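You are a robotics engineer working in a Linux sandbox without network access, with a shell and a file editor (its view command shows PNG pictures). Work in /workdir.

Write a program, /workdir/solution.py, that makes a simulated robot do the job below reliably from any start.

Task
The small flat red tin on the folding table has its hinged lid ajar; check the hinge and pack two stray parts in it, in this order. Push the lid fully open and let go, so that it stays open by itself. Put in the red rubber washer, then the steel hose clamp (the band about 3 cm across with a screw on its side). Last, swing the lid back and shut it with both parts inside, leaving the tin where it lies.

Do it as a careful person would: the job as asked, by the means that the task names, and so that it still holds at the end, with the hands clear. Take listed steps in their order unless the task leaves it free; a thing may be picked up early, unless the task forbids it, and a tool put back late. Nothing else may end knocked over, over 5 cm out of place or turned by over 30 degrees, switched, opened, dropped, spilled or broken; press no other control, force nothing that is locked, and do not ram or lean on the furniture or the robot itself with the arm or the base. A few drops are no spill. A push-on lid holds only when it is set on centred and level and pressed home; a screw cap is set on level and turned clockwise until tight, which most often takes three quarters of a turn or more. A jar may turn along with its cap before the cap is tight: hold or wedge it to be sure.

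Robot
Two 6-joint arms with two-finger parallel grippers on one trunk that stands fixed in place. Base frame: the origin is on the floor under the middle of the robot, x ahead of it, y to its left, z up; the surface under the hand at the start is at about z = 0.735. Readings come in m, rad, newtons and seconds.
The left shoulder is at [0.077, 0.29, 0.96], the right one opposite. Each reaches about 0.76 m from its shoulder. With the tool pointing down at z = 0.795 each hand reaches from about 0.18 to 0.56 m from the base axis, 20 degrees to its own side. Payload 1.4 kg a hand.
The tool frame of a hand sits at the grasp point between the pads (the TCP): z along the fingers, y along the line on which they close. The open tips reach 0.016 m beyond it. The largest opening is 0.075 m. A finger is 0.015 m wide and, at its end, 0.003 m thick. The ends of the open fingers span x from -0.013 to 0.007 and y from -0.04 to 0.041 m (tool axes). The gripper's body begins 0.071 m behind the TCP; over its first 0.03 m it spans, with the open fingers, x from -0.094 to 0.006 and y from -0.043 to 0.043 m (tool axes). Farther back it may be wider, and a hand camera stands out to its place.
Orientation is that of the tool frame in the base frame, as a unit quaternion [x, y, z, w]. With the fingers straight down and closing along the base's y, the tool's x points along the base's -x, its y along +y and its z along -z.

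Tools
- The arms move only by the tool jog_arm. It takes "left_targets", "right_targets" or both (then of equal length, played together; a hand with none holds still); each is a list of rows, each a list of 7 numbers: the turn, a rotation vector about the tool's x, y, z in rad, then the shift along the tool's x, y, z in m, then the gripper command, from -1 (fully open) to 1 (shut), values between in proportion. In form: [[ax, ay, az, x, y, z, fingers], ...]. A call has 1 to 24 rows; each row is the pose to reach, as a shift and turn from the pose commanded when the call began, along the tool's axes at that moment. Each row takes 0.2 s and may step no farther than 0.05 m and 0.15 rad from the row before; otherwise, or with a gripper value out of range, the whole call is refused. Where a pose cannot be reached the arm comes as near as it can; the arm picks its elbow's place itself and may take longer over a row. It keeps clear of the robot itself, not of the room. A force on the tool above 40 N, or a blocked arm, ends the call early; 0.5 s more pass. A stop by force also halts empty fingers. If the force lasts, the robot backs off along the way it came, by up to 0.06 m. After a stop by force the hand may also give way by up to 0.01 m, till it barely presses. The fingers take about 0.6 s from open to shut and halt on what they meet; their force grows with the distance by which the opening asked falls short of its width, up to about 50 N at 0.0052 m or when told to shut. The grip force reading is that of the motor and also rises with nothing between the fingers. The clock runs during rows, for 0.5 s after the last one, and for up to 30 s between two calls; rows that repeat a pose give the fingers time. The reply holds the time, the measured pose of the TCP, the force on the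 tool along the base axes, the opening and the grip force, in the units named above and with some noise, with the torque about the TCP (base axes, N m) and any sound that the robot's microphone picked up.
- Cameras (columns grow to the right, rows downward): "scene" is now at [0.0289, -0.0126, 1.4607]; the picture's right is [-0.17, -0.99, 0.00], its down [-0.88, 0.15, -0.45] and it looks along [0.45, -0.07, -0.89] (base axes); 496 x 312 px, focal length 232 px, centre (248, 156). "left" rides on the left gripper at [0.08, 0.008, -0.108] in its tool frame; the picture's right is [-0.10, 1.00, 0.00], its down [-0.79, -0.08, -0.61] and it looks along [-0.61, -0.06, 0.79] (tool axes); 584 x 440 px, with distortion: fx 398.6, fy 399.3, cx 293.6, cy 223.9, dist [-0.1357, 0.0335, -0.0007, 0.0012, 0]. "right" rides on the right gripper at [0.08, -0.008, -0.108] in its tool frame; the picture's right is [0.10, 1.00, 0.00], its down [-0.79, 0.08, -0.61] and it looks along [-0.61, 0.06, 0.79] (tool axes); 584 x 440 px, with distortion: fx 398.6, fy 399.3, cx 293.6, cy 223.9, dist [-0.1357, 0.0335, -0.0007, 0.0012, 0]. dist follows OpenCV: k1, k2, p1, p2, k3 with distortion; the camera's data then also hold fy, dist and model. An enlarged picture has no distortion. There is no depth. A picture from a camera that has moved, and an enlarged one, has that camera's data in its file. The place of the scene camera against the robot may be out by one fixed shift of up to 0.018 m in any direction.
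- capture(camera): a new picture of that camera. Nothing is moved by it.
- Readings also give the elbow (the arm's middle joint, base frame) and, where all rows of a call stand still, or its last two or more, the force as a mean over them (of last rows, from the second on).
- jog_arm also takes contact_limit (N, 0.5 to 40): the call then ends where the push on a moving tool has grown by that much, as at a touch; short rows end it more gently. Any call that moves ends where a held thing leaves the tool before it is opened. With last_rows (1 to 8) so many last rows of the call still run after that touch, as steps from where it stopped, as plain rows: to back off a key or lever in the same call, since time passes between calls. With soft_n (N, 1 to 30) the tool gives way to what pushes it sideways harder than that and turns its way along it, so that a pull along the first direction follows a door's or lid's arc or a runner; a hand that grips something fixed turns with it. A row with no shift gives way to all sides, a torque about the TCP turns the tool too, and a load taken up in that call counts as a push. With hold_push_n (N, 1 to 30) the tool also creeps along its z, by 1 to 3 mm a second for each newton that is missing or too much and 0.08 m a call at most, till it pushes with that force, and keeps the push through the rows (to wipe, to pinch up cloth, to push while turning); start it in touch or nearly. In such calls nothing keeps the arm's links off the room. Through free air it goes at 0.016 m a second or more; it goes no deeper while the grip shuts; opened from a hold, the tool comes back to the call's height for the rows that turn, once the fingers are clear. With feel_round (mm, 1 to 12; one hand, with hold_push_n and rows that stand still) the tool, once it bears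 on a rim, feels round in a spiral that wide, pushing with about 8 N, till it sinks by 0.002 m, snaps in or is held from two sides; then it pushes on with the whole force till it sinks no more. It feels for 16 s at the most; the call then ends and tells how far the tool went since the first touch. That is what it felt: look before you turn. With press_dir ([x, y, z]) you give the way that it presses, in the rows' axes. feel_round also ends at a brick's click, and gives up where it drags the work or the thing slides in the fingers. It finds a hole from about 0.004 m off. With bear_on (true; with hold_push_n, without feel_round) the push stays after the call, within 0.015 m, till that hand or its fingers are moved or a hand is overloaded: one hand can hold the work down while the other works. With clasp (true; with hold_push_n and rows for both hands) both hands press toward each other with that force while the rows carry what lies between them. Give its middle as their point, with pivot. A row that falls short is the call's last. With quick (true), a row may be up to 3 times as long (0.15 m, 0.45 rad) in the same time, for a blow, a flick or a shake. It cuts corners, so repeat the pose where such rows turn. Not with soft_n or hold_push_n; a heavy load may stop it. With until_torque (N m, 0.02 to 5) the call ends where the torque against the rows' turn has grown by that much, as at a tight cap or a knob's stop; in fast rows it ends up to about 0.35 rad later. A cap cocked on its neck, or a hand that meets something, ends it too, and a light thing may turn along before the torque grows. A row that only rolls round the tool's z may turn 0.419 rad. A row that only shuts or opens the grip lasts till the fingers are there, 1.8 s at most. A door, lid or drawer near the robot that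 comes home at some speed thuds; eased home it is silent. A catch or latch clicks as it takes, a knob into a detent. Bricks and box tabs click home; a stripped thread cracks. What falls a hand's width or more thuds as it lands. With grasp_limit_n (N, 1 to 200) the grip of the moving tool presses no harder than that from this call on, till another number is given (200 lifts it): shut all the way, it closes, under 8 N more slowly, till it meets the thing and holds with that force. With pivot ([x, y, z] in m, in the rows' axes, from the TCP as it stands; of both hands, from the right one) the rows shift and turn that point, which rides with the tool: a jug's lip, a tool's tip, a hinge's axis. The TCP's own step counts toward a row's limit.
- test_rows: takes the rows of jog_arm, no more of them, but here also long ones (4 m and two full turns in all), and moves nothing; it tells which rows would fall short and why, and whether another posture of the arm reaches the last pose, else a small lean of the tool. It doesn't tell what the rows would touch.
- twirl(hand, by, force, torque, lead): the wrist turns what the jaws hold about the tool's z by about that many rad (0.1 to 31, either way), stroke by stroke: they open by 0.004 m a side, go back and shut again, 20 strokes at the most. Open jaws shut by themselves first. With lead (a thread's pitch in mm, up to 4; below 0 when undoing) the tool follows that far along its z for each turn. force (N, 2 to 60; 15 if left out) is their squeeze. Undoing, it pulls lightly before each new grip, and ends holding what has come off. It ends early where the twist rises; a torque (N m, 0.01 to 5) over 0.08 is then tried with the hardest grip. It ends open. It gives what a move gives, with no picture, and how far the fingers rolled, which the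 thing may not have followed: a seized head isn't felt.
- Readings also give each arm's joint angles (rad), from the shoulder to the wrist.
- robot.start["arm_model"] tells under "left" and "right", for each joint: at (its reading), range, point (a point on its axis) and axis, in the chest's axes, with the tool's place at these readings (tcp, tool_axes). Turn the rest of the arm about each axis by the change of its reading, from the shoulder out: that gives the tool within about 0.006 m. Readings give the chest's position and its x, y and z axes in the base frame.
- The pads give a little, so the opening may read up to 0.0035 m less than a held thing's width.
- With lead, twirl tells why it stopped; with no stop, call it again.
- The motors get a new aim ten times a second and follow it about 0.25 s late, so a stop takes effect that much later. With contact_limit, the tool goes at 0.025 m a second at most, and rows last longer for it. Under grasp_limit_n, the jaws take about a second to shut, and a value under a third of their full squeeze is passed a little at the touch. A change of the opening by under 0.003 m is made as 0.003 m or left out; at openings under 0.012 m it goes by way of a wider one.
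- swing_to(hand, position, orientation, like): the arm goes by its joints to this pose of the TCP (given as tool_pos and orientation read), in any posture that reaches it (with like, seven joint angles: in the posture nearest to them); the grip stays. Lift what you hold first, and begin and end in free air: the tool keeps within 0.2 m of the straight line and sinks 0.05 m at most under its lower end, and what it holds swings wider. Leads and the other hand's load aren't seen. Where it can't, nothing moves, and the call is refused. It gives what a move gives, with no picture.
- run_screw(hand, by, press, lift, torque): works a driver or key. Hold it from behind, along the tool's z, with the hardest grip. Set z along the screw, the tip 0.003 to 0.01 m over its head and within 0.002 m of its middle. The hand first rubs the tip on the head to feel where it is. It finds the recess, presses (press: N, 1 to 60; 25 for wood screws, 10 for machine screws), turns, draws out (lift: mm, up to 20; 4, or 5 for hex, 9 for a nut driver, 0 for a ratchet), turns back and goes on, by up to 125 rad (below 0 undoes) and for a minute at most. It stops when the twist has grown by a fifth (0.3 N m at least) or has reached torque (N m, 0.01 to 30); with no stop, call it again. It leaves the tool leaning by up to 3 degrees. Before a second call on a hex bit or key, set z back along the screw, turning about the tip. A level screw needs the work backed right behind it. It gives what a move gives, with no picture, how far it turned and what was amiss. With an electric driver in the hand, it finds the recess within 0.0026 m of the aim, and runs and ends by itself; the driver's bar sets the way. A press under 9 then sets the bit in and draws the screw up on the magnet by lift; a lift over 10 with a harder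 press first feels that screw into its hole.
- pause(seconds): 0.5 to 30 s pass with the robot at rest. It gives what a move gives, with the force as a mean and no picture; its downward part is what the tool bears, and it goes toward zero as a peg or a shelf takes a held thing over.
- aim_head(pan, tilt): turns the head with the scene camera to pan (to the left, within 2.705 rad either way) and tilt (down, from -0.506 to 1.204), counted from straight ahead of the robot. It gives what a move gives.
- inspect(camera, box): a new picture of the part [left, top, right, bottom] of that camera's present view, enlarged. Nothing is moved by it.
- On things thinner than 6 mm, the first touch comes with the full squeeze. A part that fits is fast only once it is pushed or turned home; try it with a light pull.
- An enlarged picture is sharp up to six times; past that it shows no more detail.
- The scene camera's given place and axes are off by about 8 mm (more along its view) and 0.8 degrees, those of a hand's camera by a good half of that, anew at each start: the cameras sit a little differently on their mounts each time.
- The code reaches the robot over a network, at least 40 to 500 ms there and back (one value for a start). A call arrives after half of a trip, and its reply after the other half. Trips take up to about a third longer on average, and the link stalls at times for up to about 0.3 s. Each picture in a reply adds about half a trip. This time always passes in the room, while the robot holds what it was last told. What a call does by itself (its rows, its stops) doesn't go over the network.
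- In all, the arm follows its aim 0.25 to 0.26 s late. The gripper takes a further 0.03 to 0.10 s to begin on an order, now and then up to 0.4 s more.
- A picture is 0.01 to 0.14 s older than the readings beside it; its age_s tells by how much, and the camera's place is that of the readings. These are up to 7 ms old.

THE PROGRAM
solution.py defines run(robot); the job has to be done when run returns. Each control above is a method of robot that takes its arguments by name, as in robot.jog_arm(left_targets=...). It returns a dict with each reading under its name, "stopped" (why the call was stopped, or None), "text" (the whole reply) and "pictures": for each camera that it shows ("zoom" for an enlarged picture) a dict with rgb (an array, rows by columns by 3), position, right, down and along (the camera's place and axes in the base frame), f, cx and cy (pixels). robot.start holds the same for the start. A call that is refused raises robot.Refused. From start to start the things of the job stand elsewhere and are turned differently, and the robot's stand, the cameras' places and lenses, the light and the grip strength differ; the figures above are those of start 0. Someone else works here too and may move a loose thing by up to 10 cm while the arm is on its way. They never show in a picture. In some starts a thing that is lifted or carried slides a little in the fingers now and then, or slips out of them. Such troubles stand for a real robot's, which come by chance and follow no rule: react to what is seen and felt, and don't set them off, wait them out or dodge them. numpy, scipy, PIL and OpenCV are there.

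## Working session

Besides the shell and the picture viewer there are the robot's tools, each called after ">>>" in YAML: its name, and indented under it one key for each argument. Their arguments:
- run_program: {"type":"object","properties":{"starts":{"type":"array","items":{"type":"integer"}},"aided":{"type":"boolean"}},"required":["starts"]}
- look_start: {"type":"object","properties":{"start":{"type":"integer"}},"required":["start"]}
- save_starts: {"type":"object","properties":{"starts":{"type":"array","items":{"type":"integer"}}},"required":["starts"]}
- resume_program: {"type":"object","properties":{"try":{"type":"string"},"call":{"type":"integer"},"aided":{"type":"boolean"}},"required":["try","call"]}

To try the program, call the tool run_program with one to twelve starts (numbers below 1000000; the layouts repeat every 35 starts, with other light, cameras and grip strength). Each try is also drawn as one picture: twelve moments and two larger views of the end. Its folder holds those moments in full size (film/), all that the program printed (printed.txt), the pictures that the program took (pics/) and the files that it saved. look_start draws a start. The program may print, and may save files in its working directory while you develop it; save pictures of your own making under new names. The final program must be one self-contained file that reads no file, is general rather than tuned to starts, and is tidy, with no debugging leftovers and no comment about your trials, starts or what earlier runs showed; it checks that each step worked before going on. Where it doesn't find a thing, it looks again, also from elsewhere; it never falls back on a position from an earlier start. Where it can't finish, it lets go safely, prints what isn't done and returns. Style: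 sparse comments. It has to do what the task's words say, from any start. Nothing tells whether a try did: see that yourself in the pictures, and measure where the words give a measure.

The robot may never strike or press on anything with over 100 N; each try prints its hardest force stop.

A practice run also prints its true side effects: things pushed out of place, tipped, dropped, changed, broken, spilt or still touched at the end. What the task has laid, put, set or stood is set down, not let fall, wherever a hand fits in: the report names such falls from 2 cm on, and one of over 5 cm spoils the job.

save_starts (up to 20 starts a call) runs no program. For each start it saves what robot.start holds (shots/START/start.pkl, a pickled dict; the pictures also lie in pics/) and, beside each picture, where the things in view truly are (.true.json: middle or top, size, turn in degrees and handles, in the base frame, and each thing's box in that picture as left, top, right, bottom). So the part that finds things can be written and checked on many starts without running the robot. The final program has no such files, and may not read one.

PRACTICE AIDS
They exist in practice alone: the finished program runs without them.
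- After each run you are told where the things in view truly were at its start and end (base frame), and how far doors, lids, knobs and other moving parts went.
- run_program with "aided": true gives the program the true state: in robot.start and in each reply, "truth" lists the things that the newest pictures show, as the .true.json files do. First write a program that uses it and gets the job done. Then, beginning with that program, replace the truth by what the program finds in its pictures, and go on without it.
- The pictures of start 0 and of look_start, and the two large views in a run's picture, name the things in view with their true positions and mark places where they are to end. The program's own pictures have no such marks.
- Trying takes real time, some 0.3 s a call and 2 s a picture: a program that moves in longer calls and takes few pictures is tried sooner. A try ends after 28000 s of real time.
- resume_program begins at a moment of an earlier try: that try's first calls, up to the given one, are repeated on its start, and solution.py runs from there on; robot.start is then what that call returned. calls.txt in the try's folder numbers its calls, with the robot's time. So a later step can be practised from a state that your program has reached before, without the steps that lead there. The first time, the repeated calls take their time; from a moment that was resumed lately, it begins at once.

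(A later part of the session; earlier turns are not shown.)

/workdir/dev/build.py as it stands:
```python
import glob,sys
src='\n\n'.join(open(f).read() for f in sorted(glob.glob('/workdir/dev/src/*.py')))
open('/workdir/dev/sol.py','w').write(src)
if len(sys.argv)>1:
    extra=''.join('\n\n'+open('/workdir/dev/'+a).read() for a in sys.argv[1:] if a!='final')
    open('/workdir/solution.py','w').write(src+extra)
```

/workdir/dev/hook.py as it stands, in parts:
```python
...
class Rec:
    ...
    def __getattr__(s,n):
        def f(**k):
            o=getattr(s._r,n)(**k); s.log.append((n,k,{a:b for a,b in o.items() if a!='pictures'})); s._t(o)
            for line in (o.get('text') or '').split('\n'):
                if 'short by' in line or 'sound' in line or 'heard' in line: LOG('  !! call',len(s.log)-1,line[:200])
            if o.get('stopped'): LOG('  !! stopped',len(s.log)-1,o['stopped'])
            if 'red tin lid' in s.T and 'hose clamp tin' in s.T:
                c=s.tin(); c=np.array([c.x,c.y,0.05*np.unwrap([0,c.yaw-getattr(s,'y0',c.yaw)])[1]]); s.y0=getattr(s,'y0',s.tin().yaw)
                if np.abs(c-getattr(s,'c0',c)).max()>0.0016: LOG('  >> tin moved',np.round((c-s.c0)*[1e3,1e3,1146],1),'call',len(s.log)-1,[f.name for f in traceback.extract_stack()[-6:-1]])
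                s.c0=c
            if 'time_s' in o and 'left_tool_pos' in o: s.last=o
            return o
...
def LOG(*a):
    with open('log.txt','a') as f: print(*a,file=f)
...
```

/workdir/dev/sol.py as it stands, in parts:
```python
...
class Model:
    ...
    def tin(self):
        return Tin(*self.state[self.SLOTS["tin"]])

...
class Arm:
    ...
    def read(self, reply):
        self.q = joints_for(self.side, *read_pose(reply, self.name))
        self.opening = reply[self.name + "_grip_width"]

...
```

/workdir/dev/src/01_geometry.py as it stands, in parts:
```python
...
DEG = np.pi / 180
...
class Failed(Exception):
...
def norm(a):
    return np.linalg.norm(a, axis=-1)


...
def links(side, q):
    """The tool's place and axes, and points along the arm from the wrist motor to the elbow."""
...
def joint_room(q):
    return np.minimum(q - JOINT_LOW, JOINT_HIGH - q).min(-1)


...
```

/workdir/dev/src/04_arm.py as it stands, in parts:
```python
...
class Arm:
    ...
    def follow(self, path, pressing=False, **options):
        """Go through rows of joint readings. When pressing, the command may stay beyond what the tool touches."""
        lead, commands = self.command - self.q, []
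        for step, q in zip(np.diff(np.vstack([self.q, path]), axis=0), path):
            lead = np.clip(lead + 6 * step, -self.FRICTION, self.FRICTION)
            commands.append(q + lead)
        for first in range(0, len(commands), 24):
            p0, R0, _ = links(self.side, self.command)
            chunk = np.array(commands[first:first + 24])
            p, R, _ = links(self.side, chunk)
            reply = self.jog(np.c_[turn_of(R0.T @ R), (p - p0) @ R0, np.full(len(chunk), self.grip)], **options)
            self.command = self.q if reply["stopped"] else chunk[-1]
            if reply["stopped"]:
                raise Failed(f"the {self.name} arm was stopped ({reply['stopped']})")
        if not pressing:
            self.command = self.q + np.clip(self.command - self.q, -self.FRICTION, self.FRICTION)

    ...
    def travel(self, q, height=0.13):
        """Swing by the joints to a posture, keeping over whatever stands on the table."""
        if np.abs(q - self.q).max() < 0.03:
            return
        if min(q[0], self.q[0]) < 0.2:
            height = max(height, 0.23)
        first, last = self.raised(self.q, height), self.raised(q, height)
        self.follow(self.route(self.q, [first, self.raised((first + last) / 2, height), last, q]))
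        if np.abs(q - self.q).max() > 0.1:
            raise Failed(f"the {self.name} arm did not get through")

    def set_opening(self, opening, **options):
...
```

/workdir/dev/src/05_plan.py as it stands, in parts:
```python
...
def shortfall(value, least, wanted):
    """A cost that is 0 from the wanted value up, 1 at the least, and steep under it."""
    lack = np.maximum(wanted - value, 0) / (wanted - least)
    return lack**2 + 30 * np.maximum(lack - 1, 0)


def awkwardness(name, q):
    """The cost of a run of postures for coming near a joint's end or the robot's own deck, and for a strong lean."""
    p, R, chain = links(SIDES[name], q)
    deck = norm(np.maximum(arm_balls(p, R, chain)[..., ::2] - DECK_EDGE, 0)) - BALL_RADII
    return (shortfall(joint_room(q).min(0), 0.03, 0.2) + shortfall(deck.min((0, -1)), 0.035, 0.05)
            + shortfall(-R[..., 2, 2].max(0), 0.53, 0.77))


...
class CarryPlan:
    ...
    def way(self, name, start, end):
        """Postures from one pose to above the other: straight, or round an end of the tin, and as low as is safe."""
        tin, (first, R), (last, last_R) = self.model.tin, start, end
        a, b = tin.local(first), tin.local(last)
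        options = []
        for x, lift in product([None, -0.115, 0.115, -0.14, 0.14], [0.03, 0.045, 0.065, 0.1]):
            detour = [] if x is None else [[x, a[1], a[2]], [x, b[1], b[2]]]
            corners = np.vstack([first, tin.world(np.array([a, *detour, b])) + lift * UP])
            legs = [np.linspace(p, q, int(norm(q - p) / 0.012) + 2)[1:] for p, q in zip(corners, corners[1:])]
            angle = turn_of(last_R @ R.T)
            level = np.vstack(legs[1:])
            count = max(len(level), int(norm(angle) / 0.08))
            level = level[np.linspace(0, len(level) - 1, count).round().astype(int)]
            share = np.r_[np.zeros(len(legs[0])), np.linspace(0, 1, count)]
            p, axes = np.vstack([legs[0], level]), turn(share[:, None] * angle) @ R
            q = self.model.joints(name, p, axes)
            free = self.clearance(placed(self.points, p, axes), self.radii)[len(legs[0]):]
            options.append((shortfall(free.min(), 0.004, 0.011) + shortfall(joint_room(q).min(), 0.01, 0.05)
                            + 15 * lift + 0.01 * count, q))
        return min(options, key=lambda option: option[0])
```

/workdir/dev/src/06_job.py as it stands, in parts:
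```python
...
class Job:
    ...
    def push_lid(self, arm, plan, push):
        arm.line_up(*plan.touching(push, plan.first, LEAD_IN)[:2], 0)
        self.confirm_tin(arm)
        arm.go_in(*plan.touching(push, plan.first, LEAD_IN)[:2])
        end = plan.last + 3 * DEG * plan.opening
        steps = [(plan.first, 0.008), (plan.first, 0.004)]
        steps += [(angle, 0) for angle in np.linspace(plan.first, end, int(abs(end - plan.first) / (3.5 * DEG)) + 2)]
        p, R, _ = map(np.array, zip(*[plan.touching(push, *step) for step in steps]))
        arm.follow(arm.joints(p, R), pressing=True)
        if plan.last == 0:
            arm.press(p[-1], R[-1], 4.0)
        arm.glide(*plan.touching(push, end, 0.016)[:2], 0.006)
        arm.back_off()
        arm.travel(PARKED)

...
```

>>> run_program:
  starts: [13,2,4,6]
  aided: true

```text
start 13: the program crashed; ended at 3 s after 1 calls; force stops 0; side effects: none; picture: runs/019_start13/film.png
truly, at the start (base frame, m): red tin lid middle [0.366, -0.024, 0.781], turned to 44.7 degrees (shut 0.0, open 130.0); new washer middle [0.311, 0.155, 0.738], turned 109.0 degrees; hose clamp tin middle [0.369, -0.035, 0.744], turned 15.0 degrees; hose clamp middle [0.374, 0.194, 0.739], turned -71.0 degrees; flapper chain middle [0.465, 0.088, 0.738], turned -90.0 degrees; toilet flapper middle [0.538, 0.09, 0.754], turned -23.0 degrees; bagged supply tube middle [0.545, 0.259, 0.745], turned -2.0 degrees; large roller wheel middle [0.553, 0.044, 0.747], turned to 0.7 degrees (shut 0.0, open 360.0); rubber eraser block middle [0.365, -0.166, 0.747], turned -10.0 degrees; rubber stopper middle [0.363, -0.199, 0.746], turned 0.0 degrees; square key middle [0.386, -0.184, 0.742], turned -101.0 degrees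; dark nut middle [0.398, -0.183, 0.741], turned 0.0 degrees; steel coupler middle [0.402, -0.202, 0.744], turned 0.0 degrees; brass slug middle [0.414, -0.185, 0.741], turned 0.0 degrees; flux brush middle [0.427, -0.145, 0.741], turned 3.0 degrees; carpenter pencil middle [0.429, -0.175, 0.741], turned -18.0 degrees
truly, at the end (base frame, m): red tin lid middle [0.366, -0.024, 0.781], turned to 44.7 degrees (shut 0.0, open 130.0); new washer middle [0.311, 0.155, 0.738], turned 109.0 degrees; hose clamp tin middle [0.369, -0.035, 0.744], turned 15.0 degrees; hose clamp middle [0.374, 0.194, 0.739], turned -71.0 degrees; left tool box latch middle [0.307, -0.484, 0.924], turned to 84.0 degrees (shut 0.0, open 100.0); flapper chain middle [0.465, 0.088, 0.738], turned -90.0 degrees; screw packet middle [0.419, -0.454, 0.825], turned 4.0 degrees; parts dish middle [0.422, -0.465, 0.83], turned 1.0 degrees; toilet flapper middle [0.538, 0.09, 0.754], turned -23.0 degrees; cotter pin middle [0.439, -0.48, 0.822], turned 13.0 degrees; green cap middle [0.374, -0.319, 0.744], turned 0.0 degrees; bagged supply tube middle [0.545, 0.259, 0.745], turned -2.0 degrees; bagged brass nuts middle [0.428, -0.522, 0.825], turned 1.0 degrees; large roller wheel middle [0.553, 0.044, 0.747], turned to 0.7 degrees (shut 0.0, open 360.0); pocket screwdriver middle [0.433, -0.307, 0.744], turned -4.0 degrees; rubber stopper middle [0.363, -0.199, 0.746], turned 0.0 degrees
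truly, parts that move: red tin lid turns from 0 (shut) to 130 (open) degrees: 44.7 at the start, 44.7 to 44.7 on the way, 44.7 at the end; large roller wheel turns from 0 (shut) to 360 (open) degrees: 0.7 at the start, 0.7 to 0.7 on the way, 0.7 at the end; left tool box latch turns from 0 (shut) to 100 (open) degrees: 84 at the start, 84 to 84 on the way, 84 at the end
t 0 cpu 0 calls 2
Traceback (most recent call last):
  File "solution.py", line 1409, in run
    try: _run(r)
         ~~~~^^^
  File "solution.py", line 1309, in run
    job.step()
    ~~~~~~~~^^
  File "solution.py", line 1402, in step
    try: _step(s)
         ~~~~~^^^
  File "solution.py", line 1268, in step
    self.calibrate()
    ~~~~~~~~~~~~~~^^
  File "solution.py", line 1088, in calibrate
    self.park()
    ~~~~~~~~~^^
  File "solution.py", line 1054, in park
    arm.travel(PARKED)
    ~~~~~~~~~~^^^^^^^^
  File "solution.py", line 759, in travel
    self.follow(self.route(self.q, [first, self.raised((first + last) / 2, height), last, q]))
    ~~~~~~~~~~~^^^^^^^^^^^^^^^^^^^^^^^^^^^^^^^^^^^^^^^^^^^^^^^^^^^^^^^^^^^^^^^^^^^^^^^^^^^^^^^
  File "solution.py", line 682, in follow
    reply = self.jog(np.c_[turn_of(R0.T @ R), (p - p0) @ R0, np.full(len(chunk), self.grip)], **options)
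  File "solution.py", line 668, in jog
    reply = self.robot.jog_arm(**{self.name + "_targets": np.asarray(rows, float).tolist()}, **options)
  File "solution.py", line 1333, in f
    c=s.tin(); c=np.array([c.x,c.y,0.05*np.unwrap([0,c.yaw-getattr(s,'y0',c.yaw)])[1]]); s.y0=getattr(s,'y0',s.tin().yaw)
                                                     ~~~~~^~~~~~~~~~~~~~~~~~~~~~
TypeError: unsupported operand type(s) for -: 'float' and 'function'

start 2: the program crashed; ended at 3 s after 1 calls; force stops 0; side effects: none; picture: runs/019_start2/film.png
truly, at the start (base frame, m): red tin lid middle [0.426, -0.123, 0.781], turned to 45.0 degrees (shut 0.0, open 130.0); new washer middle [0.371, -0.042, 0.738], turned -16.0 degrees; hose clamp tin middle [0.425, -0.134, 0.744], turned -5.0 degrees; hose clamp middle [0.481, 0.033, 0.739], turned 89.0 degrees; rubber eraser block middle [0.415, -0.216, 0.747], turned -10.0 degrees; rubber stopper middle [0.413, -0.249, 0.746], turned 0.0 degrees; square key middle [0.436, -0.234, 0.742], turned -101.0 degrees; dark nut middle [0.448, -0.233, 0.741], turned 0.0 degrees; steel coupler middle [0.452, -0.252, 0.744], turned 0.0 degrees; brass slug middle [0.464, -0.235, 0.741], turned 0.0 degrees; carpenter pencil middle [0.479, -0.225, 0.741], turned -18.0 degrees; flux brush middle [0.477, -0.195, 0.741], turned 3.0 degrees; rubber washer middle [0.48, -0.25, 0.74], turned 0.0 degrees; large socket middle [0.499, -0.251, 0.748], turned 0.0 degrees; green cap middle [0.424, -0.369, 0.744], turned 0.0 degrees; pocket screwdriver middle [0.483, -0.357, 0.744], turned -4.0 degrees
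truly, at the end (base frame, m): red tin lid middle [0.426, -0.123, 0.781], turned to 45.0 degrees (shut 0.0, open 130.0); new washer middle [0.371, -0.042, 0.738], turned -16.0 degrees; hose clamp tin middle [0.425, -0.134, 0.744], turned -5.0 degrees; hose clamp middle [0.481, 0.033, 0.739], turned 89.0 degrees; rubber eraser block middle [0.415, -0.216, 0.747], turned -10.0 degrees; rubber stopper middle [0.413, -0.249, 0.746], turned 0.0 degrees; square key middle [0.436, -0.234, 0.742], turned -101.0 degrees; dark nut middle [0.448, -0.233, 0.741], turned 0.0 degrees; steel coupler middle [0.452, -0.252, 0.744], turned 0.0 degrees; brass slug middle [0.464, -0.235, 0.741], turned 0.0 degrees; carpenter pencil middle [0.479, -0.225, 0.741], turned -18.0 degrees; flux brush middle [0.477, -0.195, 0.741], turned 3.0 degrees; rubber washer middle [0.48, -0.25, 0.74], turned 0.0 degrees; large socket middle [0.499, -0.251, 0.748], turned 0.0 degrees; green cap middle [0.424, -0.369, 0.744], turned 0.0 degrees; pocket screwdriver middle [0.483, -0.357, 0.744], turned -4.0 degrees
truly, parts that move: red tin lid turns from 0 (shut) to 130 (open) degrees: 45 at the start, 45 to 45 on the way, 45 at the end
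t 0 cpu 0 calls 2
Traceback (most recent call last):
  File "solution.py", line 1409, in run
    try: _run(r)
         ~~~~^^^
  File "solution.py", line 1309, in run
    job.step()
    ~~~~~~~~^^
  File "solution.py", line 1402, in step
    try: _step(s)
         ~~~~~^^^
  File "solution.py", line 1268, in step
    self.calibrate()
    ~~~~~~~~~~~~~~^^
  File "solution.py", line 1088, in calibrate
    self.park()
    ~~~~~~~~~^^
  File "solution.py", line 1054, in park
    arm.travel(PARKED)
    ~~~~~~~~~~^^^^^^^^
  File "solution.py", line 759, in travel
    self.follow(self.route(self.q, [first, self.raised((first + last) / 2, height), last, q]))
    ~~~~~~~~~~~^^^^^^^^^^^^^^^^^^^^^^^^^^^^^^^^^^^^^^^^^^^^^^^^^^^^^^^^^^^^^^^^^^^^^^^^^^^^^^^
  File "solution.py", line 682, in follow
    reply = self.jog(np.c_[turn_of(R0.T @ R), (p - p0) @ R0, np.full(len(chunk), self.grip)], **options)
  File "solution.py", line 668, in jog
    reply = self.robot.jog_arm(**{self.name + "_targets": np.asarray(rows, float).tolist()}, **options)
  File "solution.py", line 1333, in f
    c=s.tin(); c=np.array([c.x,c.y,0.05*np.unwrap([0,c.yaw-getattr(s,'y0',c.yaw)])[1]]); s.y0=getattr(s,'y0',s.tin().yaw)
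                                                     ~~~~~^~~~~~~~~~~~~~~~~~~~~~
TypeError: unsupported operand type(s) for -: 'float' and 'function'

start 4: the program crashed; ended at 3 s after 1 calls; force stops 0; side effects: none; picture: runs/019_start4/film.png
truly, at the start (base frame, m): red tin lid middle [0.371, -0.038, 0.781], turned to 44.7 degrees (shut 0.0, open 130.0); new washer middle [0.279, 0.127, 0.738], turned 88.0 degrees; hose clamp tin middle [0.363, -0.03, 0.744], turned -136.0 degrees; hose clamp middle [0.31, 0.165, 0.739], turned -169.0 degrees; rubber eraser block middle [0.365, -0.166, 0.747], turned -10.0 degrees; rubber stopper middle [0.363, -0.199, 0.746], turned 0.0 degrees; square key middle [0.386, -0.184, 0.742], turned -101.0 degrees; dark nut middle [0.398, -0.183, 0.741], turned 0.0 degrees; flux brush middle [0.427, -0.145, 0.741], turned 3.0 degrees; brass slug middle [0.414, -0.185, 0.741], turned 0.0 degrees; steel coupler middle [0.402, -0.202, 0.744], turned 0.0 degrees; carpenter pencil middle [0.429, -0.175, 0.741], turned -18.0 degrees; rubber washer middle [0.43, -0.2, 0.74], turned 0.0 degrees; large socket middle [0.449, -0.201, 0.748], turned 0.0 degrees; flapper chain middle [0.465, 0.088, 0.738], turned -90.0 degrees; yellow pencil middle [0.512, -0.141, 0.744], turned -177.0 degrees
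truly, at the end (base frame, m): red tin lid middle [0.371, -0.038, 0.781], turned to 44.7 degrees (shut 0.0, open 130.0); hose clamp tin middle [0.363, -0.03, 0.744], turned -136.0 degrees; hose clamp middle [0.31, 0.165, 0.739], turned -169.0 degrees; left tool box latch middle [0.307, -0.485, 0.924], turned to 84.0 degrees (shut 0.0, open 100.0); screw packet middle [0.419, -0.454, 0.825], turned 4.0 degrees; flapper chain middle [0.465, 0.088, 0.738], turned -90.0 degrees; parts dish middle [0.422, -0.465, 0.83], turned 1.0 degrees; cotter pin middle [0.439, -0.48, 0.822], turned 13.0 degrees; green cap middle [0.374, -0.319, 0.744], turned 0.0 degrees; toilet flapper middle [0.538, 0.09, 0.754], turned -23.0 degrees; bagged supply tube middle [0.546, 0.259, 0.745], turned -2.0 degrees; bagged brass nuts middle [0.428, -0.522, 0.825], turned 1.0 degrees; pocket screwdriver middle [0.433, -0.307, 0.744], turned -4.0 degrees; rubber stopper middle [0.363, -0.199, 0.746], turned 0.0 degrees; steel spacer middle [0.447, -0.325, 0.741], turned 0.0 degrees; steel ferrule middle [0.445, -0.296, 0.742], turned 0.0 degrees
truly, parts that move: red tin lid turns from 0 (shut) to 130 (open) degrees: 44.7 at the start, 44.7 to 44.7 on the way, 44.7 at the end; large roller wheel turns from 0 (shut) to 360 (open) degrees: 0.7 at the start, 0.7 to 0.7 on the way, 0.7 at the end; left tool box latch turns from 0 (shut) to 100 (open) degrees: 84 at the start, 84 to 84 on the way, 84 at the end
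t 0 cpu 0 calls 2
Traceback (most recent call last):
  File "solution.py", line 1409, in run
    try: _run(r)
         ~~~~^^^
  File "solution.py", line 1309, in run
    job.step()
    ~~~~~~~~^^
  File "solution.py", line 1402, in step
    try: _step(s)
         ~~~~~^^^
  File "solution.py", line 1268, in step
    self.calibrate()
    ~~~~~~~~~~~~~~^^
  File "solution.py", line 1088, in calibrate
    self.park()
    ~~~~~~~~~^^
  File "solution.py", line 1054, in park
    arm.travel(PARKED)
    ~~~~~~~~~~^^^^^^^^
  File "solution.py", line 759, in travel
    self.follow(self.route(self.q, [first, self.raised((first + last) / 2, height), last, q]))
    ~~~~~~~~~~~^^^^^^^^^^^^^^^^^^^^^^^^^^^^^^^^^^^^^^^^^^^^^^^^^^^^^^^^^^^^^^^^^^^^^^^^^^^^^^^
  File "solution.py", line 682, in follow
    reply = self.jog(np.c_[turn_of(R0.T @ R), (p - p0) @ R0, np.full(len(chunk), self.grip)], **options)
  File "solution.py", line 668, in jog
    reply = self.robot.jog_arm(**{self.name + "_targets": np.asarray(rows, float).tolist()}, **options)
  File "solution.py", line 1333, in f
    c=s.tin(); c=np.array([c.x,c.y,0.05*np.unwrap([0,c.yaw-getattr(s,'y0',c.yaw)])[1]]); s.y0=getattr(s,'y0',s.tin().yaw)
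                                                     ~~~~~^~~~~~~~~~~~~~~~~~~~~~
TypeError: unsupported operand type(s) for -: 'float' and 'function'

start 6: the program crashed; ended at 3 s after 1 calls; force stops 0; side effects: none; picture: runs/019_start6/film.png
truly, at the start (base frame, m): red tin lid middle [0.401, -0.094, 0.781], turned to 44.7 degrees (shut 0.0, open 130.0); new washer middle [0.295, -0.003, 0.738], turned 70.0 degrees; hose clamp tin middle [0.403, -0.105, 0.744], turned 9.0 degrees; hose clamp middle [0.313, 0.045, 0.739], turned -112.0 degrees; rubber eraser block middle [0.365, -0.216, 0.747], turned -10.0 degrees; rubber stopper middle [0.363, -0.249, 0.746], turned 0.0 degrees; square key middle [0.386, -0.234, 0.742], turned -101.0 degrees; steel coupler middle [0.402, -0.252, 0.744], turned 0.0 degrees; dark nut middle [0.398, -0.233, 0.741], turned 0.0 degrees; brass slug middle [0.414, -0.235, 0.741], turned 0.0 degrees; carpenter pencil middle [0.429, -0.225, 0.741], turned -18.0 degrees; large socket middle [0.449, -0.251, 0.748], turned 0.0 degrees; rubber washer middle [0.43, -0.25, 0.74], turned 0.0 degrees; flux brush middle [0.427, -0.195, 0.741], turned 3.0 degrees; pocket screwdriver middle [0.433, -0.357, 0.744], turned -4.0 degrees; green cap middle [0.374, -0.369, 0.744], turned 0.0 degrees
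truly, at the end (base frame, m): red tin lid middle [0.401, -0.094, 0.781], turned to 44.7 degrees (shut 0.0, open 130.0); new washer middle [0.295, -0.003, 0.738], turned 70.0 degrees; hose clamp tin middle [0.403, -0.105, 0.744], turned 9.0 degrees; hose clamp middle [0.313, 0.045, 0.739], turned -112.0 degrees; rubber eraser block middle [0.365, -0.216, 0.747], turned -10.0 degrees; rubber stopper middle [0.363, -0.249, 0.746], turned 0.0 degrees; square key middle [0.386, -0.234, 0.742], turned -101.0 degrees; steel coupler middle [0.402, -0.252, 0.744], turned 0.0 degrees; dark nut middle [0.398, -0.233, 0.741], turned 0.0 degrees; brass slug middle [0.414, -0.235, 0.741], turned 0.0 degrees; carpenter pencil middle [0.429, -0.225, 0.741], turned -18.0 degrees; large socket middle [0.449, -0.251, 0.748], turned 0.0 degrees; rubber washer middle [0.43, -0.25, 0.74], turned 0.0 degrees; flux brush middle [0.427, -0.195, 0.741], turned 3.0 degrees; pocket screwdriver middle [0.433, -0.357, 0.744], turned -4.0 degrees; green cap middle [0.374, -0.369, 0.744], turned 0.0 degrees
truly, parts that move: red tin lid turns from 0 (shut) to 130 (open) degrees: 44.7 at the start, 44.7 to 44.7 on the way, 44.7 at the end
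t 0 cpu 0 calls 2
Traceback (most recent call last):
  File "solution.py", line 1409, in run
    try: _run(r)
         ~~~~^^^
  File "solution.py", line 1309, in run
    job.step()
    ~~~~~~~~^^
  File "solution.py", line 1402, in step
    try: _step(s)
         ~~~~~^^^
  File "solution.py", line 1268, in step
    self.calibrate()
    ~~~~~~~~~~~~~~^^
  File "solution.py", line 1088, in calibrate
    self.park()
    ~~~~~~~~~^^
  File "solution.py", line 1054, in park
    arm.travel(PARKED)
    ~~~~~~~~~~^^^^^^^^
  File "solution.py", line 759, in travel
    self.follow(self.route(self.q, [first, self.raised((first + last) / 2, height), last, q]))
    ~~~~~~~~~~~^^^^^^^^^^^^^^^^^^^^^^^^^^^^^^^^^^^^^^^^^^^^^^^^^^^^^^^^^^^^^^^^^^^^^^^^^^^^^^^
  File "solution.py", line 682, in follow
    reply = self.jog(np.c_[turn_of(R0.T @ R), (p - p0) @ R0, np.full(len(chunk), self.grip)], **options)
  File "solution.py", line 668, in jog
    reply = self.robot.jog_arm(**{self.name + "_targets": np.asarray(rows, float).tolist()}, **options)
  File "solution.py", line 1333, in f
    c=s.tin(); c=np.array([c.x,c.y,0.05*np.unwrap([0,c.yaw-getattr(s,'y0',c.yaw)])[1]]); s.y0=getattr(s,'y0',s.tin().yaw)
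                                                     ~~~~~^~~~~~~~~~~~~~~~~~~~~~
TypeError: unsupported operand type(s) for -: 'float' and 'function'
```

```bash
cd /workdir/dev && python - <<'E'
p='hook.py'; s=open(p).read()
a=s.index("                c=s.tin(); c=np.array"); b=s.index("            if 'time_s' in o")
s=s[:a]+'''                c=s.tin(); c0=s.__dict__.get('c0',c); d=np.array([(c.x-c0.x)*1e3,(c.y-c0.y)*1e3,(np.degrees(c.yaw-c0.yaw)+180)%360-180])
                if np.abs(d).max()>1.6: LOG('  >> tin moved',np.round(d,1),'call',len(s.log)-1,[f.name for f in traceback.extract_stack()[-6:-1]])
                s.c0=c
'''+s[b:]
open(p,'w').write(s)
E
python build.py hook.py && python -m pyflakes sol.py 2>&1 | head
```

```text
python3.13: No module named pyflakes
```

>>> run_program:
  starts: [13]
  aided: true

```text
start 13: the program ran to its end; ended at 435 s after 210 calls; force stops 0; side effects: clamp tin was pushed out of place; picture: runs/020_start13/film.png
truly, at the start (base frame, m): red tin lid middle [0.366, -0.024, 0.781], turned to 44.7 degrees (shut 0.0, open 130.0); new washer middle [0.311, 0.155, 0.738], turned 109.0 degrees; hose clamp tin middle [0.369, -0.035, 0.744], turned 15.0 degrees; hose clamp middle [0.374, 0.194, 0.739], turned -71.0 degrees; flapper chain middle [0.465, 0.088, 0.738], turned -90.0 degrees; toilet flapper middle [0.538, 0.09, 0.754], turned -23.0 degrees; bagged supply tube middle [0.545, 0.259, 0.745], turned -2.0 degrees; large roller wheel middle [0.553, 0.044, 0.747], turned to 0.7 degrees (shut 0.0, open 360.0); rubber eraser block middle [0.365, -0.166, 0.747], turned -10.0 degrees; rubber stopper middle [0.363, -0.199, 0.746], turned 0.0 degrees; square key middle [0.386, -0.184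, 0.742], turned -101.0 degrees; dark nut middle [0.398, -0.183, 0.741], turned 0.0 degrees; steel coupler middle [0.402, -0.202, 0.744], turned 0.0 degrees; brass slug middle [0.414, -0.185, 0.741], turned 0.0 degrees; flux brush middle [0.427, -0.145, 0.741], turned 3.0 degrees; carpenter pencil middle [0.429, -0.175, 0.741], turned -18.0 degrees
truly, at the end (base frame, m): red tin lid middle [0.428, -0.036, 0.755], turned to -0.0 degrees (shut 0.0, open 130.0); new washer middle [0.407, -0.028, 0.742], turned 67.0 degrees; hose clamp tin middle [0.428, -0.036, 0.744], turned -31.0 degrees; hose clamp middle [0.447, -0.05, 0.743], turned -90.0 degrees; left tool box latch middle [0.307, -0.484, 0.924], turned to 84.0 degrees (shut 0.0, open 100.0); screw packet middle [0.419, -0.454, 0.825], turned 4.0 degrees; parts dish middle [0.422, -0.465, 0.83], turned 1.0 degrees; cotter pin middle [0.439, -0.48, 0.822], turned 13.0 degrees; green cap middle [0.374, -0.319, 0.744], turned 0.0 degrees; bagged brass nuts middle [0.428, -0.522, 0.825], turned 1.0 degrees; pocket screwdriver middle [0.433, -0.307, 0.744], turned -4.0 degrees; rubber stopper middle [0.363, -0.199, 0.746], turned 0.0 degrees; steel spacer middle [0.447, -0.325, 0.741], turned 0.0 degrees; steel ferrule middle [0.445, -0.296, 0.742], turned 0.0 degrees; steel coupler middle [0.402, -0.202, 0.744], turned 0.0 degrees; rivet sachet middle [0.537, -0.475, 0.845], turned -98.0 degrees
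truly, parts that move: red tin lid turns from 0 (shut) to 130 (open) degrees: 44.7 at the start, -0 to 130 on the way, -0 at the end; large roller wheel turns from 0 (shut) to 360 (open) degrees: 0.7 at the start, 0.7 to 0.7 on the way, 0.7 at the end; left tool box latch turns from 0 (shut) to 100 (open) degrees: 84 at the start, 84 to 84 on the way, 84 at the end
Backing off: the washer is not where it was
Backing off: the tin has moved
Done: both parts are in the tin and its lid is shut.
t 434 cpu 59 calls 211
```

```bash
cd /workdir && cat runs/020_start13/log.txt | cut -c1-260
```

```text
   fit scene [0.94, 0.73, 0.0, 0.0, 0.94, 0.94] (0.3891 -0.0317 yaw 13.9 lid 45.3)
   fit scene [0.99, 0.99] (0.3835 -0.0272 yaw 14.1 lid 44.3)
   fit left [0.92] (0.3734 -0.0384 yaw 13.9 lid 44.6)
   fit left [0.97] (0.3714 -0.0321 yaw 13.9 lid 44.2)
   fit left [0.96] (0.3696 -0.0337 yaw 13.9 lid 44.4)
   fit left [0.82] (0.3694 -0.0320 yaw 13.9 lid 44.3)
   fit left [0.82] (0.3695 -0.0330 yaw 14.2 lid 44.9)
   fit scene [0.99, 0.99] (0.3691 -0.0324 yaw 14.3 lid 44.6)
check t=34 call 18 (0.3691 -0.0324 yaw 14.3 lid 44.6) TRUE (0.3690 -0.0350 yaw 14.5 lid 44.7) n [ -9 198   3] t0 h [ 62 221   4] t0
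   fit right [0.98] (0.3659 -0.0293 yaw 14.2 lid 44.3)
   fit right [0.89] (0.3626 -0.0295 yaw 14.1 lid 44.1)
   fit right [0.97] (0.3621 -0.0314 yaw 14.1 lid 44.3)
   fit right [0.81] (0.3627 -0.0314 yaw 14.4 lid 44.3)
   fit right [0.88] (0.3625 -0.0313 yaw 14.5 lid 44.3)
   fit scene [0.99, 0.99] (0.3630 -0.0310 yaw 14.4 lid 44.5)
check t=60 call 30 (0.3630 -0.0310 yaw 14.4 lid 44.5) TRUE (0.3690 -0.0350 yaw 14.5 lid 44.7) n [ -9 198   3] t0 h [ 62 221   4] t0
   fit scene [1.0, 1.0] (0.3630 -0.0310 yaw 14.4 lid 44.5)
check t=60 call 31 (0.3630 -0.0310 yaw 14.4 lid 44.5) TRUE (0.3690 -0.0350 yaw 14.5 lid 44.7) n [ -9 198   3] t0 h [ 62 221   4] t0
  found washer  [(0.65, 0.8, (-8, 199))] rival [(0.22, 0.37, (130, -46)), (0.21, 0.36, (130, -46))]
  found hose clamp  [(0.66, 0.66, (62, 225))] rival [(0.53, 0.53, (-11, 199)), (0.5, 0.5, (261, 31))]
lidplan 45->130 c2.1 P r [-10   0] lean23@ -55 x@ 151 H l [-46 -35] lean35@-179 x@  86
  grip left (0,) 0.0 44.8
   fit left [0.85] (0.3638 -0.0319 yaw 14.5 lid 45.1)
  press left 3.5 [-1.7  0.1  2.2] (0.3690 -0.0350 yaw 14.5 lid 44.7) n [ -9 198   3] t0 h [ 62 221   4] t0
  grip right (0,) 0.0 45.6
   fit right [0.93] (0.3614 -0.0315 yaw 14.5 lid 44.7)
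   fit scene [0.91, 0.91] (0.3621 -0.0310 yaw 14.4 lid 129.8)
check t=135 call 64 (0.3621 -0.0310 yaw 14.4 lid 129.8) TRUE (0.3690 -0.0350 yaw 14.5 lid 130.0) n [ -9 198   3] t0 h [ 62 221   4] t0
  found washer  [(0.78, 0.81, (-8, 198))] rival [(0.22, 0.37, (130, -46)), (0.15, 0.3, (130, -46))]
  found hose clamp  [(0.77, 0.65, (62, 224))] rival [(0.53, 0.53, (-11, 199)), (0.5, 0.5, (261, 30))]
carry washer c0.8 left z [ 0.  0. -1.] y [0.94 0.34 0.  ] [0.98 0.17 0.  ] to [24.  2.  4.]
  grip left (0.039,) 0.039 0.1
  close look washer []
FAILED 74 Failed('the washer is not where it was') [('step', 1290), ('pack', 1247), ('carry', 1214), ('look_closely', 1157)] (0.3690 -0.0350 yaw 14.5 lid 130.0) n [-20 116   3] t0 h [ 62 221   4] t0
   fit scene [0.91, 0.91] (0.3624 -0.0310 yaw 14.5 lid 129.8)
check t=158 call 76 (0.3624 -0.0310 yaw 14.5 lid 129.8) TRUE (0.3690 -0.0350 yaw 14.5 lid 130.0) n [-20 116   3] t0 h [ 62 221   4] t0
  found washer  [(0.69, 0.84, (-19, 115))] rival [(0.2, 0.35, (130, -46)), (0.15, 0.3, (89, 73))]
  found hose clamp  [(0.76, 0.64, (62, 224))] rival [(0.52, 0.52, (-21, 117)), (0.51, 0.51, (-21, 113))]
carry washer c2.2 left z [ 0.09 -0.49 -0.87] y [0.98 0.17 0.  ] [0.98 0.17 0.  ] to [-24.   2.   4.]
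  grip left (0.039,) 0.039 0.0
  close look washer [(np.float32(0.89), [-2.5, 2.0])]
   fit left [0.65, 0.65] (0.3607 -0.0320 yaw 14.1 lid 131.1)
  press left 1.6 [-1.4  1.9 -0.1] (0.3690 -0.0350 yaw 14.5 lid 130.0) n [-20 116   3] t0 h [ 62 221   4] t0
  grip left (0,) 0.0186 13.2
   fit left [0.77, 0.77] (0.3623 -0.0303 yaw 14.9 lid 130.3)
  grip left (0.0326,) 0.0327 0.1
   fit scene [0.91, 0.91] (0.3622 -0.0304 yaw 14.6 lid 129.8)
check t=207 call 103 (0.3622 -0.0304 yaw 14.6 lid 129.8) TRUE (0.3690 -0.0350 yaw 14.5 lid 130.0) n [-23  -3   7] t0 h [ 62 221   4] t0
  found washer packed [(0.8, 0.83, (-21, -5))] rival [(0.16, 0.31, (128, -46)), (0.14, 0.29, (89, 73))]
  found hose clamp  [(0.78, 0.66, (62, 224))] rival [(0.5, 0.5, (260, 30)), (0.48, 0.48, (261, 30))]
carry hose clamp c1.4 left z [ 0.03 -0.17 -0.98] y [0.98 0.17 0.  ] [ 0.94 -0.34  0.  ] to [24.  2.  4.]
  grip left (0.047,) 0.0465 0.1
  close look hose clamp [(np.float64(0.65), [-2.5, 1.0]), (np.float64(0.33), [25.0, 44.0])]
   fit left [0.3, 0.3] (0.3622 -0.0304 yaw 14.6 lid 129.8)
   fit scene [0.9, 0.9] (0.3618 -0.0305 yaw 14.5 lid 129.7)
  press left 1.6 [-2.2 -0.   1. ] (0.3690 -0.0350 yaw 14.5 lid 130.0) n [-23  -3   7] t0 h [ 62 221   4] t0
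  grip left (0,) 0.0232 15.5
  !! call 121 left hand out of reach, approached as far as the arm can: row 18 (row 18: the arm would meet the robot's body; short by 0.008 m and 0.0 rad)
  >> tin moved [ 53.  -1. -40.] call 122 ['step', 'pack', 'carry', 'follow', 'jog']
  >> tin moved [ 5.   1.  -5.1] call 123 ['step', 'pack', 'carry', 'follow', 'jog']
   fit left [0.06, 0.06] (0.3618 -0.0305 yaw 14.5 lid 129.7)
   fit scene [0.0, 0.0] (0.3618 -0.0305 yaw 14.5 lid 129.7)
   fit scene [0.21, 0.91, 0.93, 0.47, 0.93, 0.1] (0.4194 -0.0306 yaw -30.1 lid 129.7)
  !! call 127 left hand out of reach, approached as far as the arm can: row 5 (row 5: the arm would meet the robot's body; short by 0.004 m and 0.0 rad)
  grip left (0.047,) 0.0471 0.1
FAILED 130 Failed('the tin has moved') [('step', 1290), ('pack', 1247), ('carry', 1227), ('confirm_tin', 1084)] (0.4280 -0.0360 yaw -31.5 lid 130.0) n [-22  -4   7] t0 h [-167  169    4] t0
   fit scene [0.92, 0.92] (0.4191 -0.0308 yaw -31.2 lid 129.2)
check t=276 call 134 (0.4191 -0.0308 yaw -31.2 lid 129.2) TRUE (0.4280 -0.0360 yaw -31.5 lid 130.0) n [-22  -4   7] t0 h [-167  169    4] t0
  found washer packed [(0.63, 0.78, (-18, -2))] rival [(0.15, 0.3, (-39, 50)), (0.12, 0.27, (-39, 49))]
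  found hose clamp  [(0.75, 0.63, (-167, 172))] rival [(0.48, 0.48, (110, 180)), (0.47, 0.47, (110, 178))]
carry hose clamp c1.5 left z [ 0.06 -0.16 -0.98] y [0.94 0.34 0.  ] [ 1. -0.  0.] to [24.  2.  4.]
  grip left (0.047,) 0.0471 0.2
  close look hose clamp [(np.float64(0.64), [-2.5, 0.5]), (np.float64(0.45), [-4.5, 7.0])]
   fit left [0.07, 0.0] (0.4191 -0.0308 yaw -31.2 lid 129.2)
   fit scene [0.71, 0.71] (0.4195 -0.0310 yaw -31.1 lid 128.1)
  press left 1.6 [-1.6  0.2  1. ] (0.4280 -0.0360 yaw -31.5 lid 130.0) n [-22  -4   7] t0 h [-167  169    4] t0
  grip left (0,) 0.0232 16.9
   fit left [0.73, 0.69] (0.4205 -0.0316 yaw -30.8 lid 131.6)
  grip left (0.0372,) 0.037 0.1
   fit scene [0.92, 0.92] (0.4195 -0.0309 yaw -31.1 lid 129.2)
check t=330 call 164 (0.4195 -0.0309 yaw -31.1 lid 129.2) TRUE (0.4280 -0.0360 yaw -31.5 lid 130.0) n [-22  -4   7] t0 h [24 -2  8] t0
  found washer packed [(0.72, 0.75, (-19, -2))] rival [(0.45, 0.6, (27, 2)), (0.43, 0.58, (27, 2))]
  found hose clamp packed [(0.95, 0.83, (24, 2))] rival [(0.49, 0.49, (110, 178)), (0.47, 0.47, (109, 178))]
lidplan 129->55 c1.1 P l [-15  23] lean38@ 103 x@-162 H r [-21 -33] lean37@-117 x@ -27
  grip right (0,) 0.0 46.2
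   fit right [0.63, 0.63] (0.4230 -0.0326 yaw -31.1 lid 128.7)
  press right 3.5 [-1.3  0.9 -0.5] (0.4280 -0.0360 yaw -31.5 lid 130.0) n [-22  -4   7] t0 h [24 -2  8] t0
  grip left (0,) 0.0 18.1
   fit left [0.7, 0.48] (0.4216 -0.0321 yaw -31.0 lid 129.1)
   fit scene [0.8, 0.79] (0.4212 -0.0317 yaw -30.9 lid 52.6)
   fit scene [0.81, 0.0, 0.0, 0.8, 0.58, 0.0] (0.4214 -0.0308 yaw -31.0 lid 52.1)
   fit scene [0.83, 0.83] (0.4212 -0.0313 yaw -31.0 lid 52.6)
check t=404 call 198 (0.4212 -0.0313 yaw -31.0 lid 52.6) TRUE (0.4280 -0.0360 yaw -31.2 lid 53.3) n [-22  -4   7] t0 h [24 -2  8] t0
lidplan 53->0 c0.0 P l [0 0] lean19@ 172 x@ -86 H -
  grip left (0,) 0.0 17.9
   fit left [0.67, 0.65] (0.4209 -0.0327 yaw -30.8 lid 52.6)
  !! call 205 heard: thud
  press left 4.0 [-3.4  2.  -1.1] (0.4280 -0.0360 yaw -31.2 lid -0.0) n [-22  -4   7] t0 h [24 -2  8] t0
   fit scene [0.92, 0.92] (0.4214 -0.0318 yaw -31.0 lid 0.3)
check t=434 call 210 (0.4214 -0.0318 yaw -31.0 lid 0.3) TRUE (0.4280 -0.0360 yaw -31.2 lid -0.0) n [-22  -4   7] t0 h [24 -2  8] t0
```

```bash
cd /workdir && sed -n 118,132p runs/020_start13/calls.txt; ls runs/020_start13 runs/020_start13/film; ls runs/020_start13/pics | wc -l
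```

```text
118 229.6 s jog_arm
119 231.7 s jog_arm
120 234.8 s jog_arm
121 239.3 s jog_arm
122 245.0 s jog_arm
123 246.2 s jog_arm
124 246.5 s capture
125 247.3 s inspect
126 253.5 s jog_arm
127 255.3 s jog_arm
128 261.1 s jog_arm
129 266.0 s jog_arm
130 267.7 s jog_arm
131 268.8 s jog_arm
132 270.8 s jog_arm
runs/020_start13:
calls.txt
film
film.png
log.txt
pics
printed.txt
solution.py

runs/020_start13/film:
00_0s.png
01_13s.png
02_42s.png
03_60s.png
04_97s.png
05_124s.png
06_168s.png
07_202s.png
08_261s.png
09_309s.png
10_391s.png
11_435s.png
162
```

View /workdir/runs/020_start13/film.png

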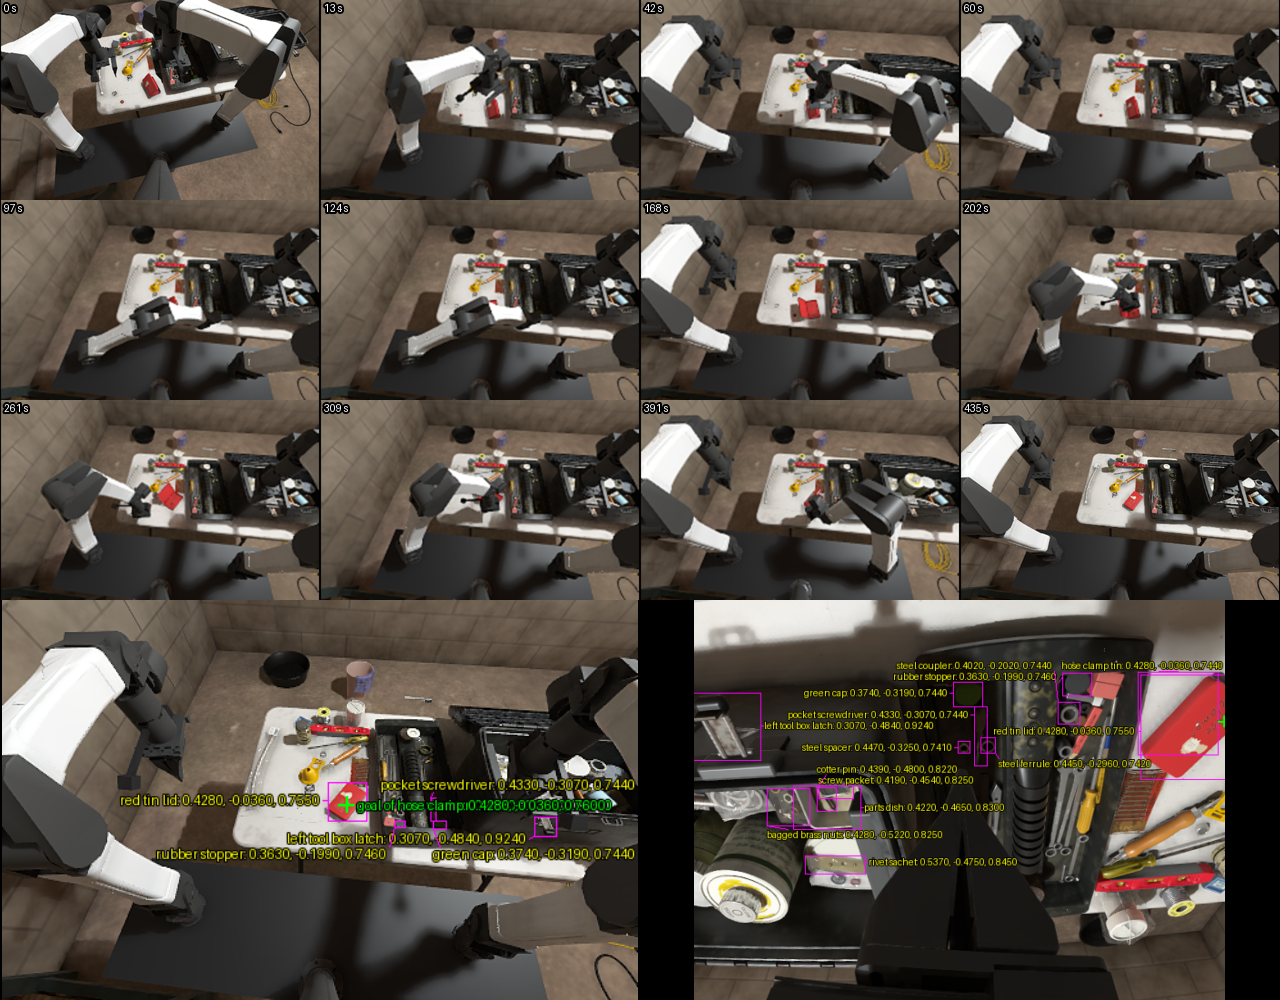

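```bash
cd /workdir/dev && python - <<'E'
p='src/04_arm.py'; s=open(p).read()
s=s.replace('''            self.command = self.q if reply["stopped"] else chunk[-1]
            if reply["stopped"]:
                raise Failed(f"the {self.name} arm was stopped ({reply['stopped']})")
''','''            strayed = not pressing and norm(links(self.side, self.q)[0] - p[-1]) > 0.025
            if reply["stopped"] or strayed or "out of reach" in reply["text"]:
                self.command = self.q
                raise Failed(f"the {self.name} arm did not get through ({reply['stopped'] or 'it fell short'})")
            self.command = chunk[-1]
''')
s=s.replace('''        if np.abs(q - self.q).max() > 0.1:
            raise Failed(f"the {self.name} arm did not get through")
''','''        if np.abs(q - self.q).max() > 0.1:
            raise Failed(f"the {self.name} arm did not reach its posture")
''')
open(p,'w').write(s)
p='src/05_plan.py'; s=open(p).read()
s=s.replace('''            options.append((shortfall(free.min(), 0.004, 0.011) + shortfall(joint_room(q).min(), 0.01, 0.05)
                            + 15 * lift + 0.01 * count, q))''','''            options.append((shortfall(free.min(), 0.004, 0.011) + 0.5 * awkwardness(name, q) + 15 * lift + 0.01 * count, q))''')
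open(p,'w').write(s)
p='src/06_job.py'; s=open(p).read()
s=s.replace('''        steps = [(plan.first, 0.008), (plan.first, 0.004)]
        steps += [(angle, 0) for angle in np.linspace(plan.first, end, int(abs(end - plan.first) / (3.5 * DEG)) + 2)]
''','''        easing = np.linspace(1, 0, int(abs(end - plan.first) / (2.3 * DEG)) + 4) ** 1.6
        steps = [(plan.first, 0.008), (plan.first, 0.004), *((end + (plan.first - end) * share, 0) for share in easing)]
''')
open(p,'w').write(s)
E
python build.py hook.py; cat t9.py
```

```text
from off import *
for s in map(int,sys.argv[1:]):
    st,m,T=layout(s); ps=parts_of(T)
    if not ps: print(s,'no parts'); continue
    m.state[45]=130*DEG; tin=m.tin; o='%2d'%s
    for part in ps:
        t=time.time(); P=CarryPlan(m,Prior(tin),part,[x for x in ps if x is not part])
        spots=[(tin.world(np.array([x, y, 0.001])), 5 * (0.035 - abs(x))) for x, y in product([-0.033, -0.018, 0.0, 0.018, 0.033], [-0.008, 0.002])]
        c,n,a,b,spot=P.best(spots); w,q=P.way(n,a,b)
        o+=' | at %s c%.1f %s lean %.0f to %s way %.1f n%d %.0fs'%(np.round(tin.local(part.place)[:2]*1e3),c,n[0],np.degrees(np.arccos(-a[1][2,2])),np.round(tin.local(spot)[:2]*1e3),w,len(q),time.time()-t); part.place=spot
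    print(o,flush=True)
```

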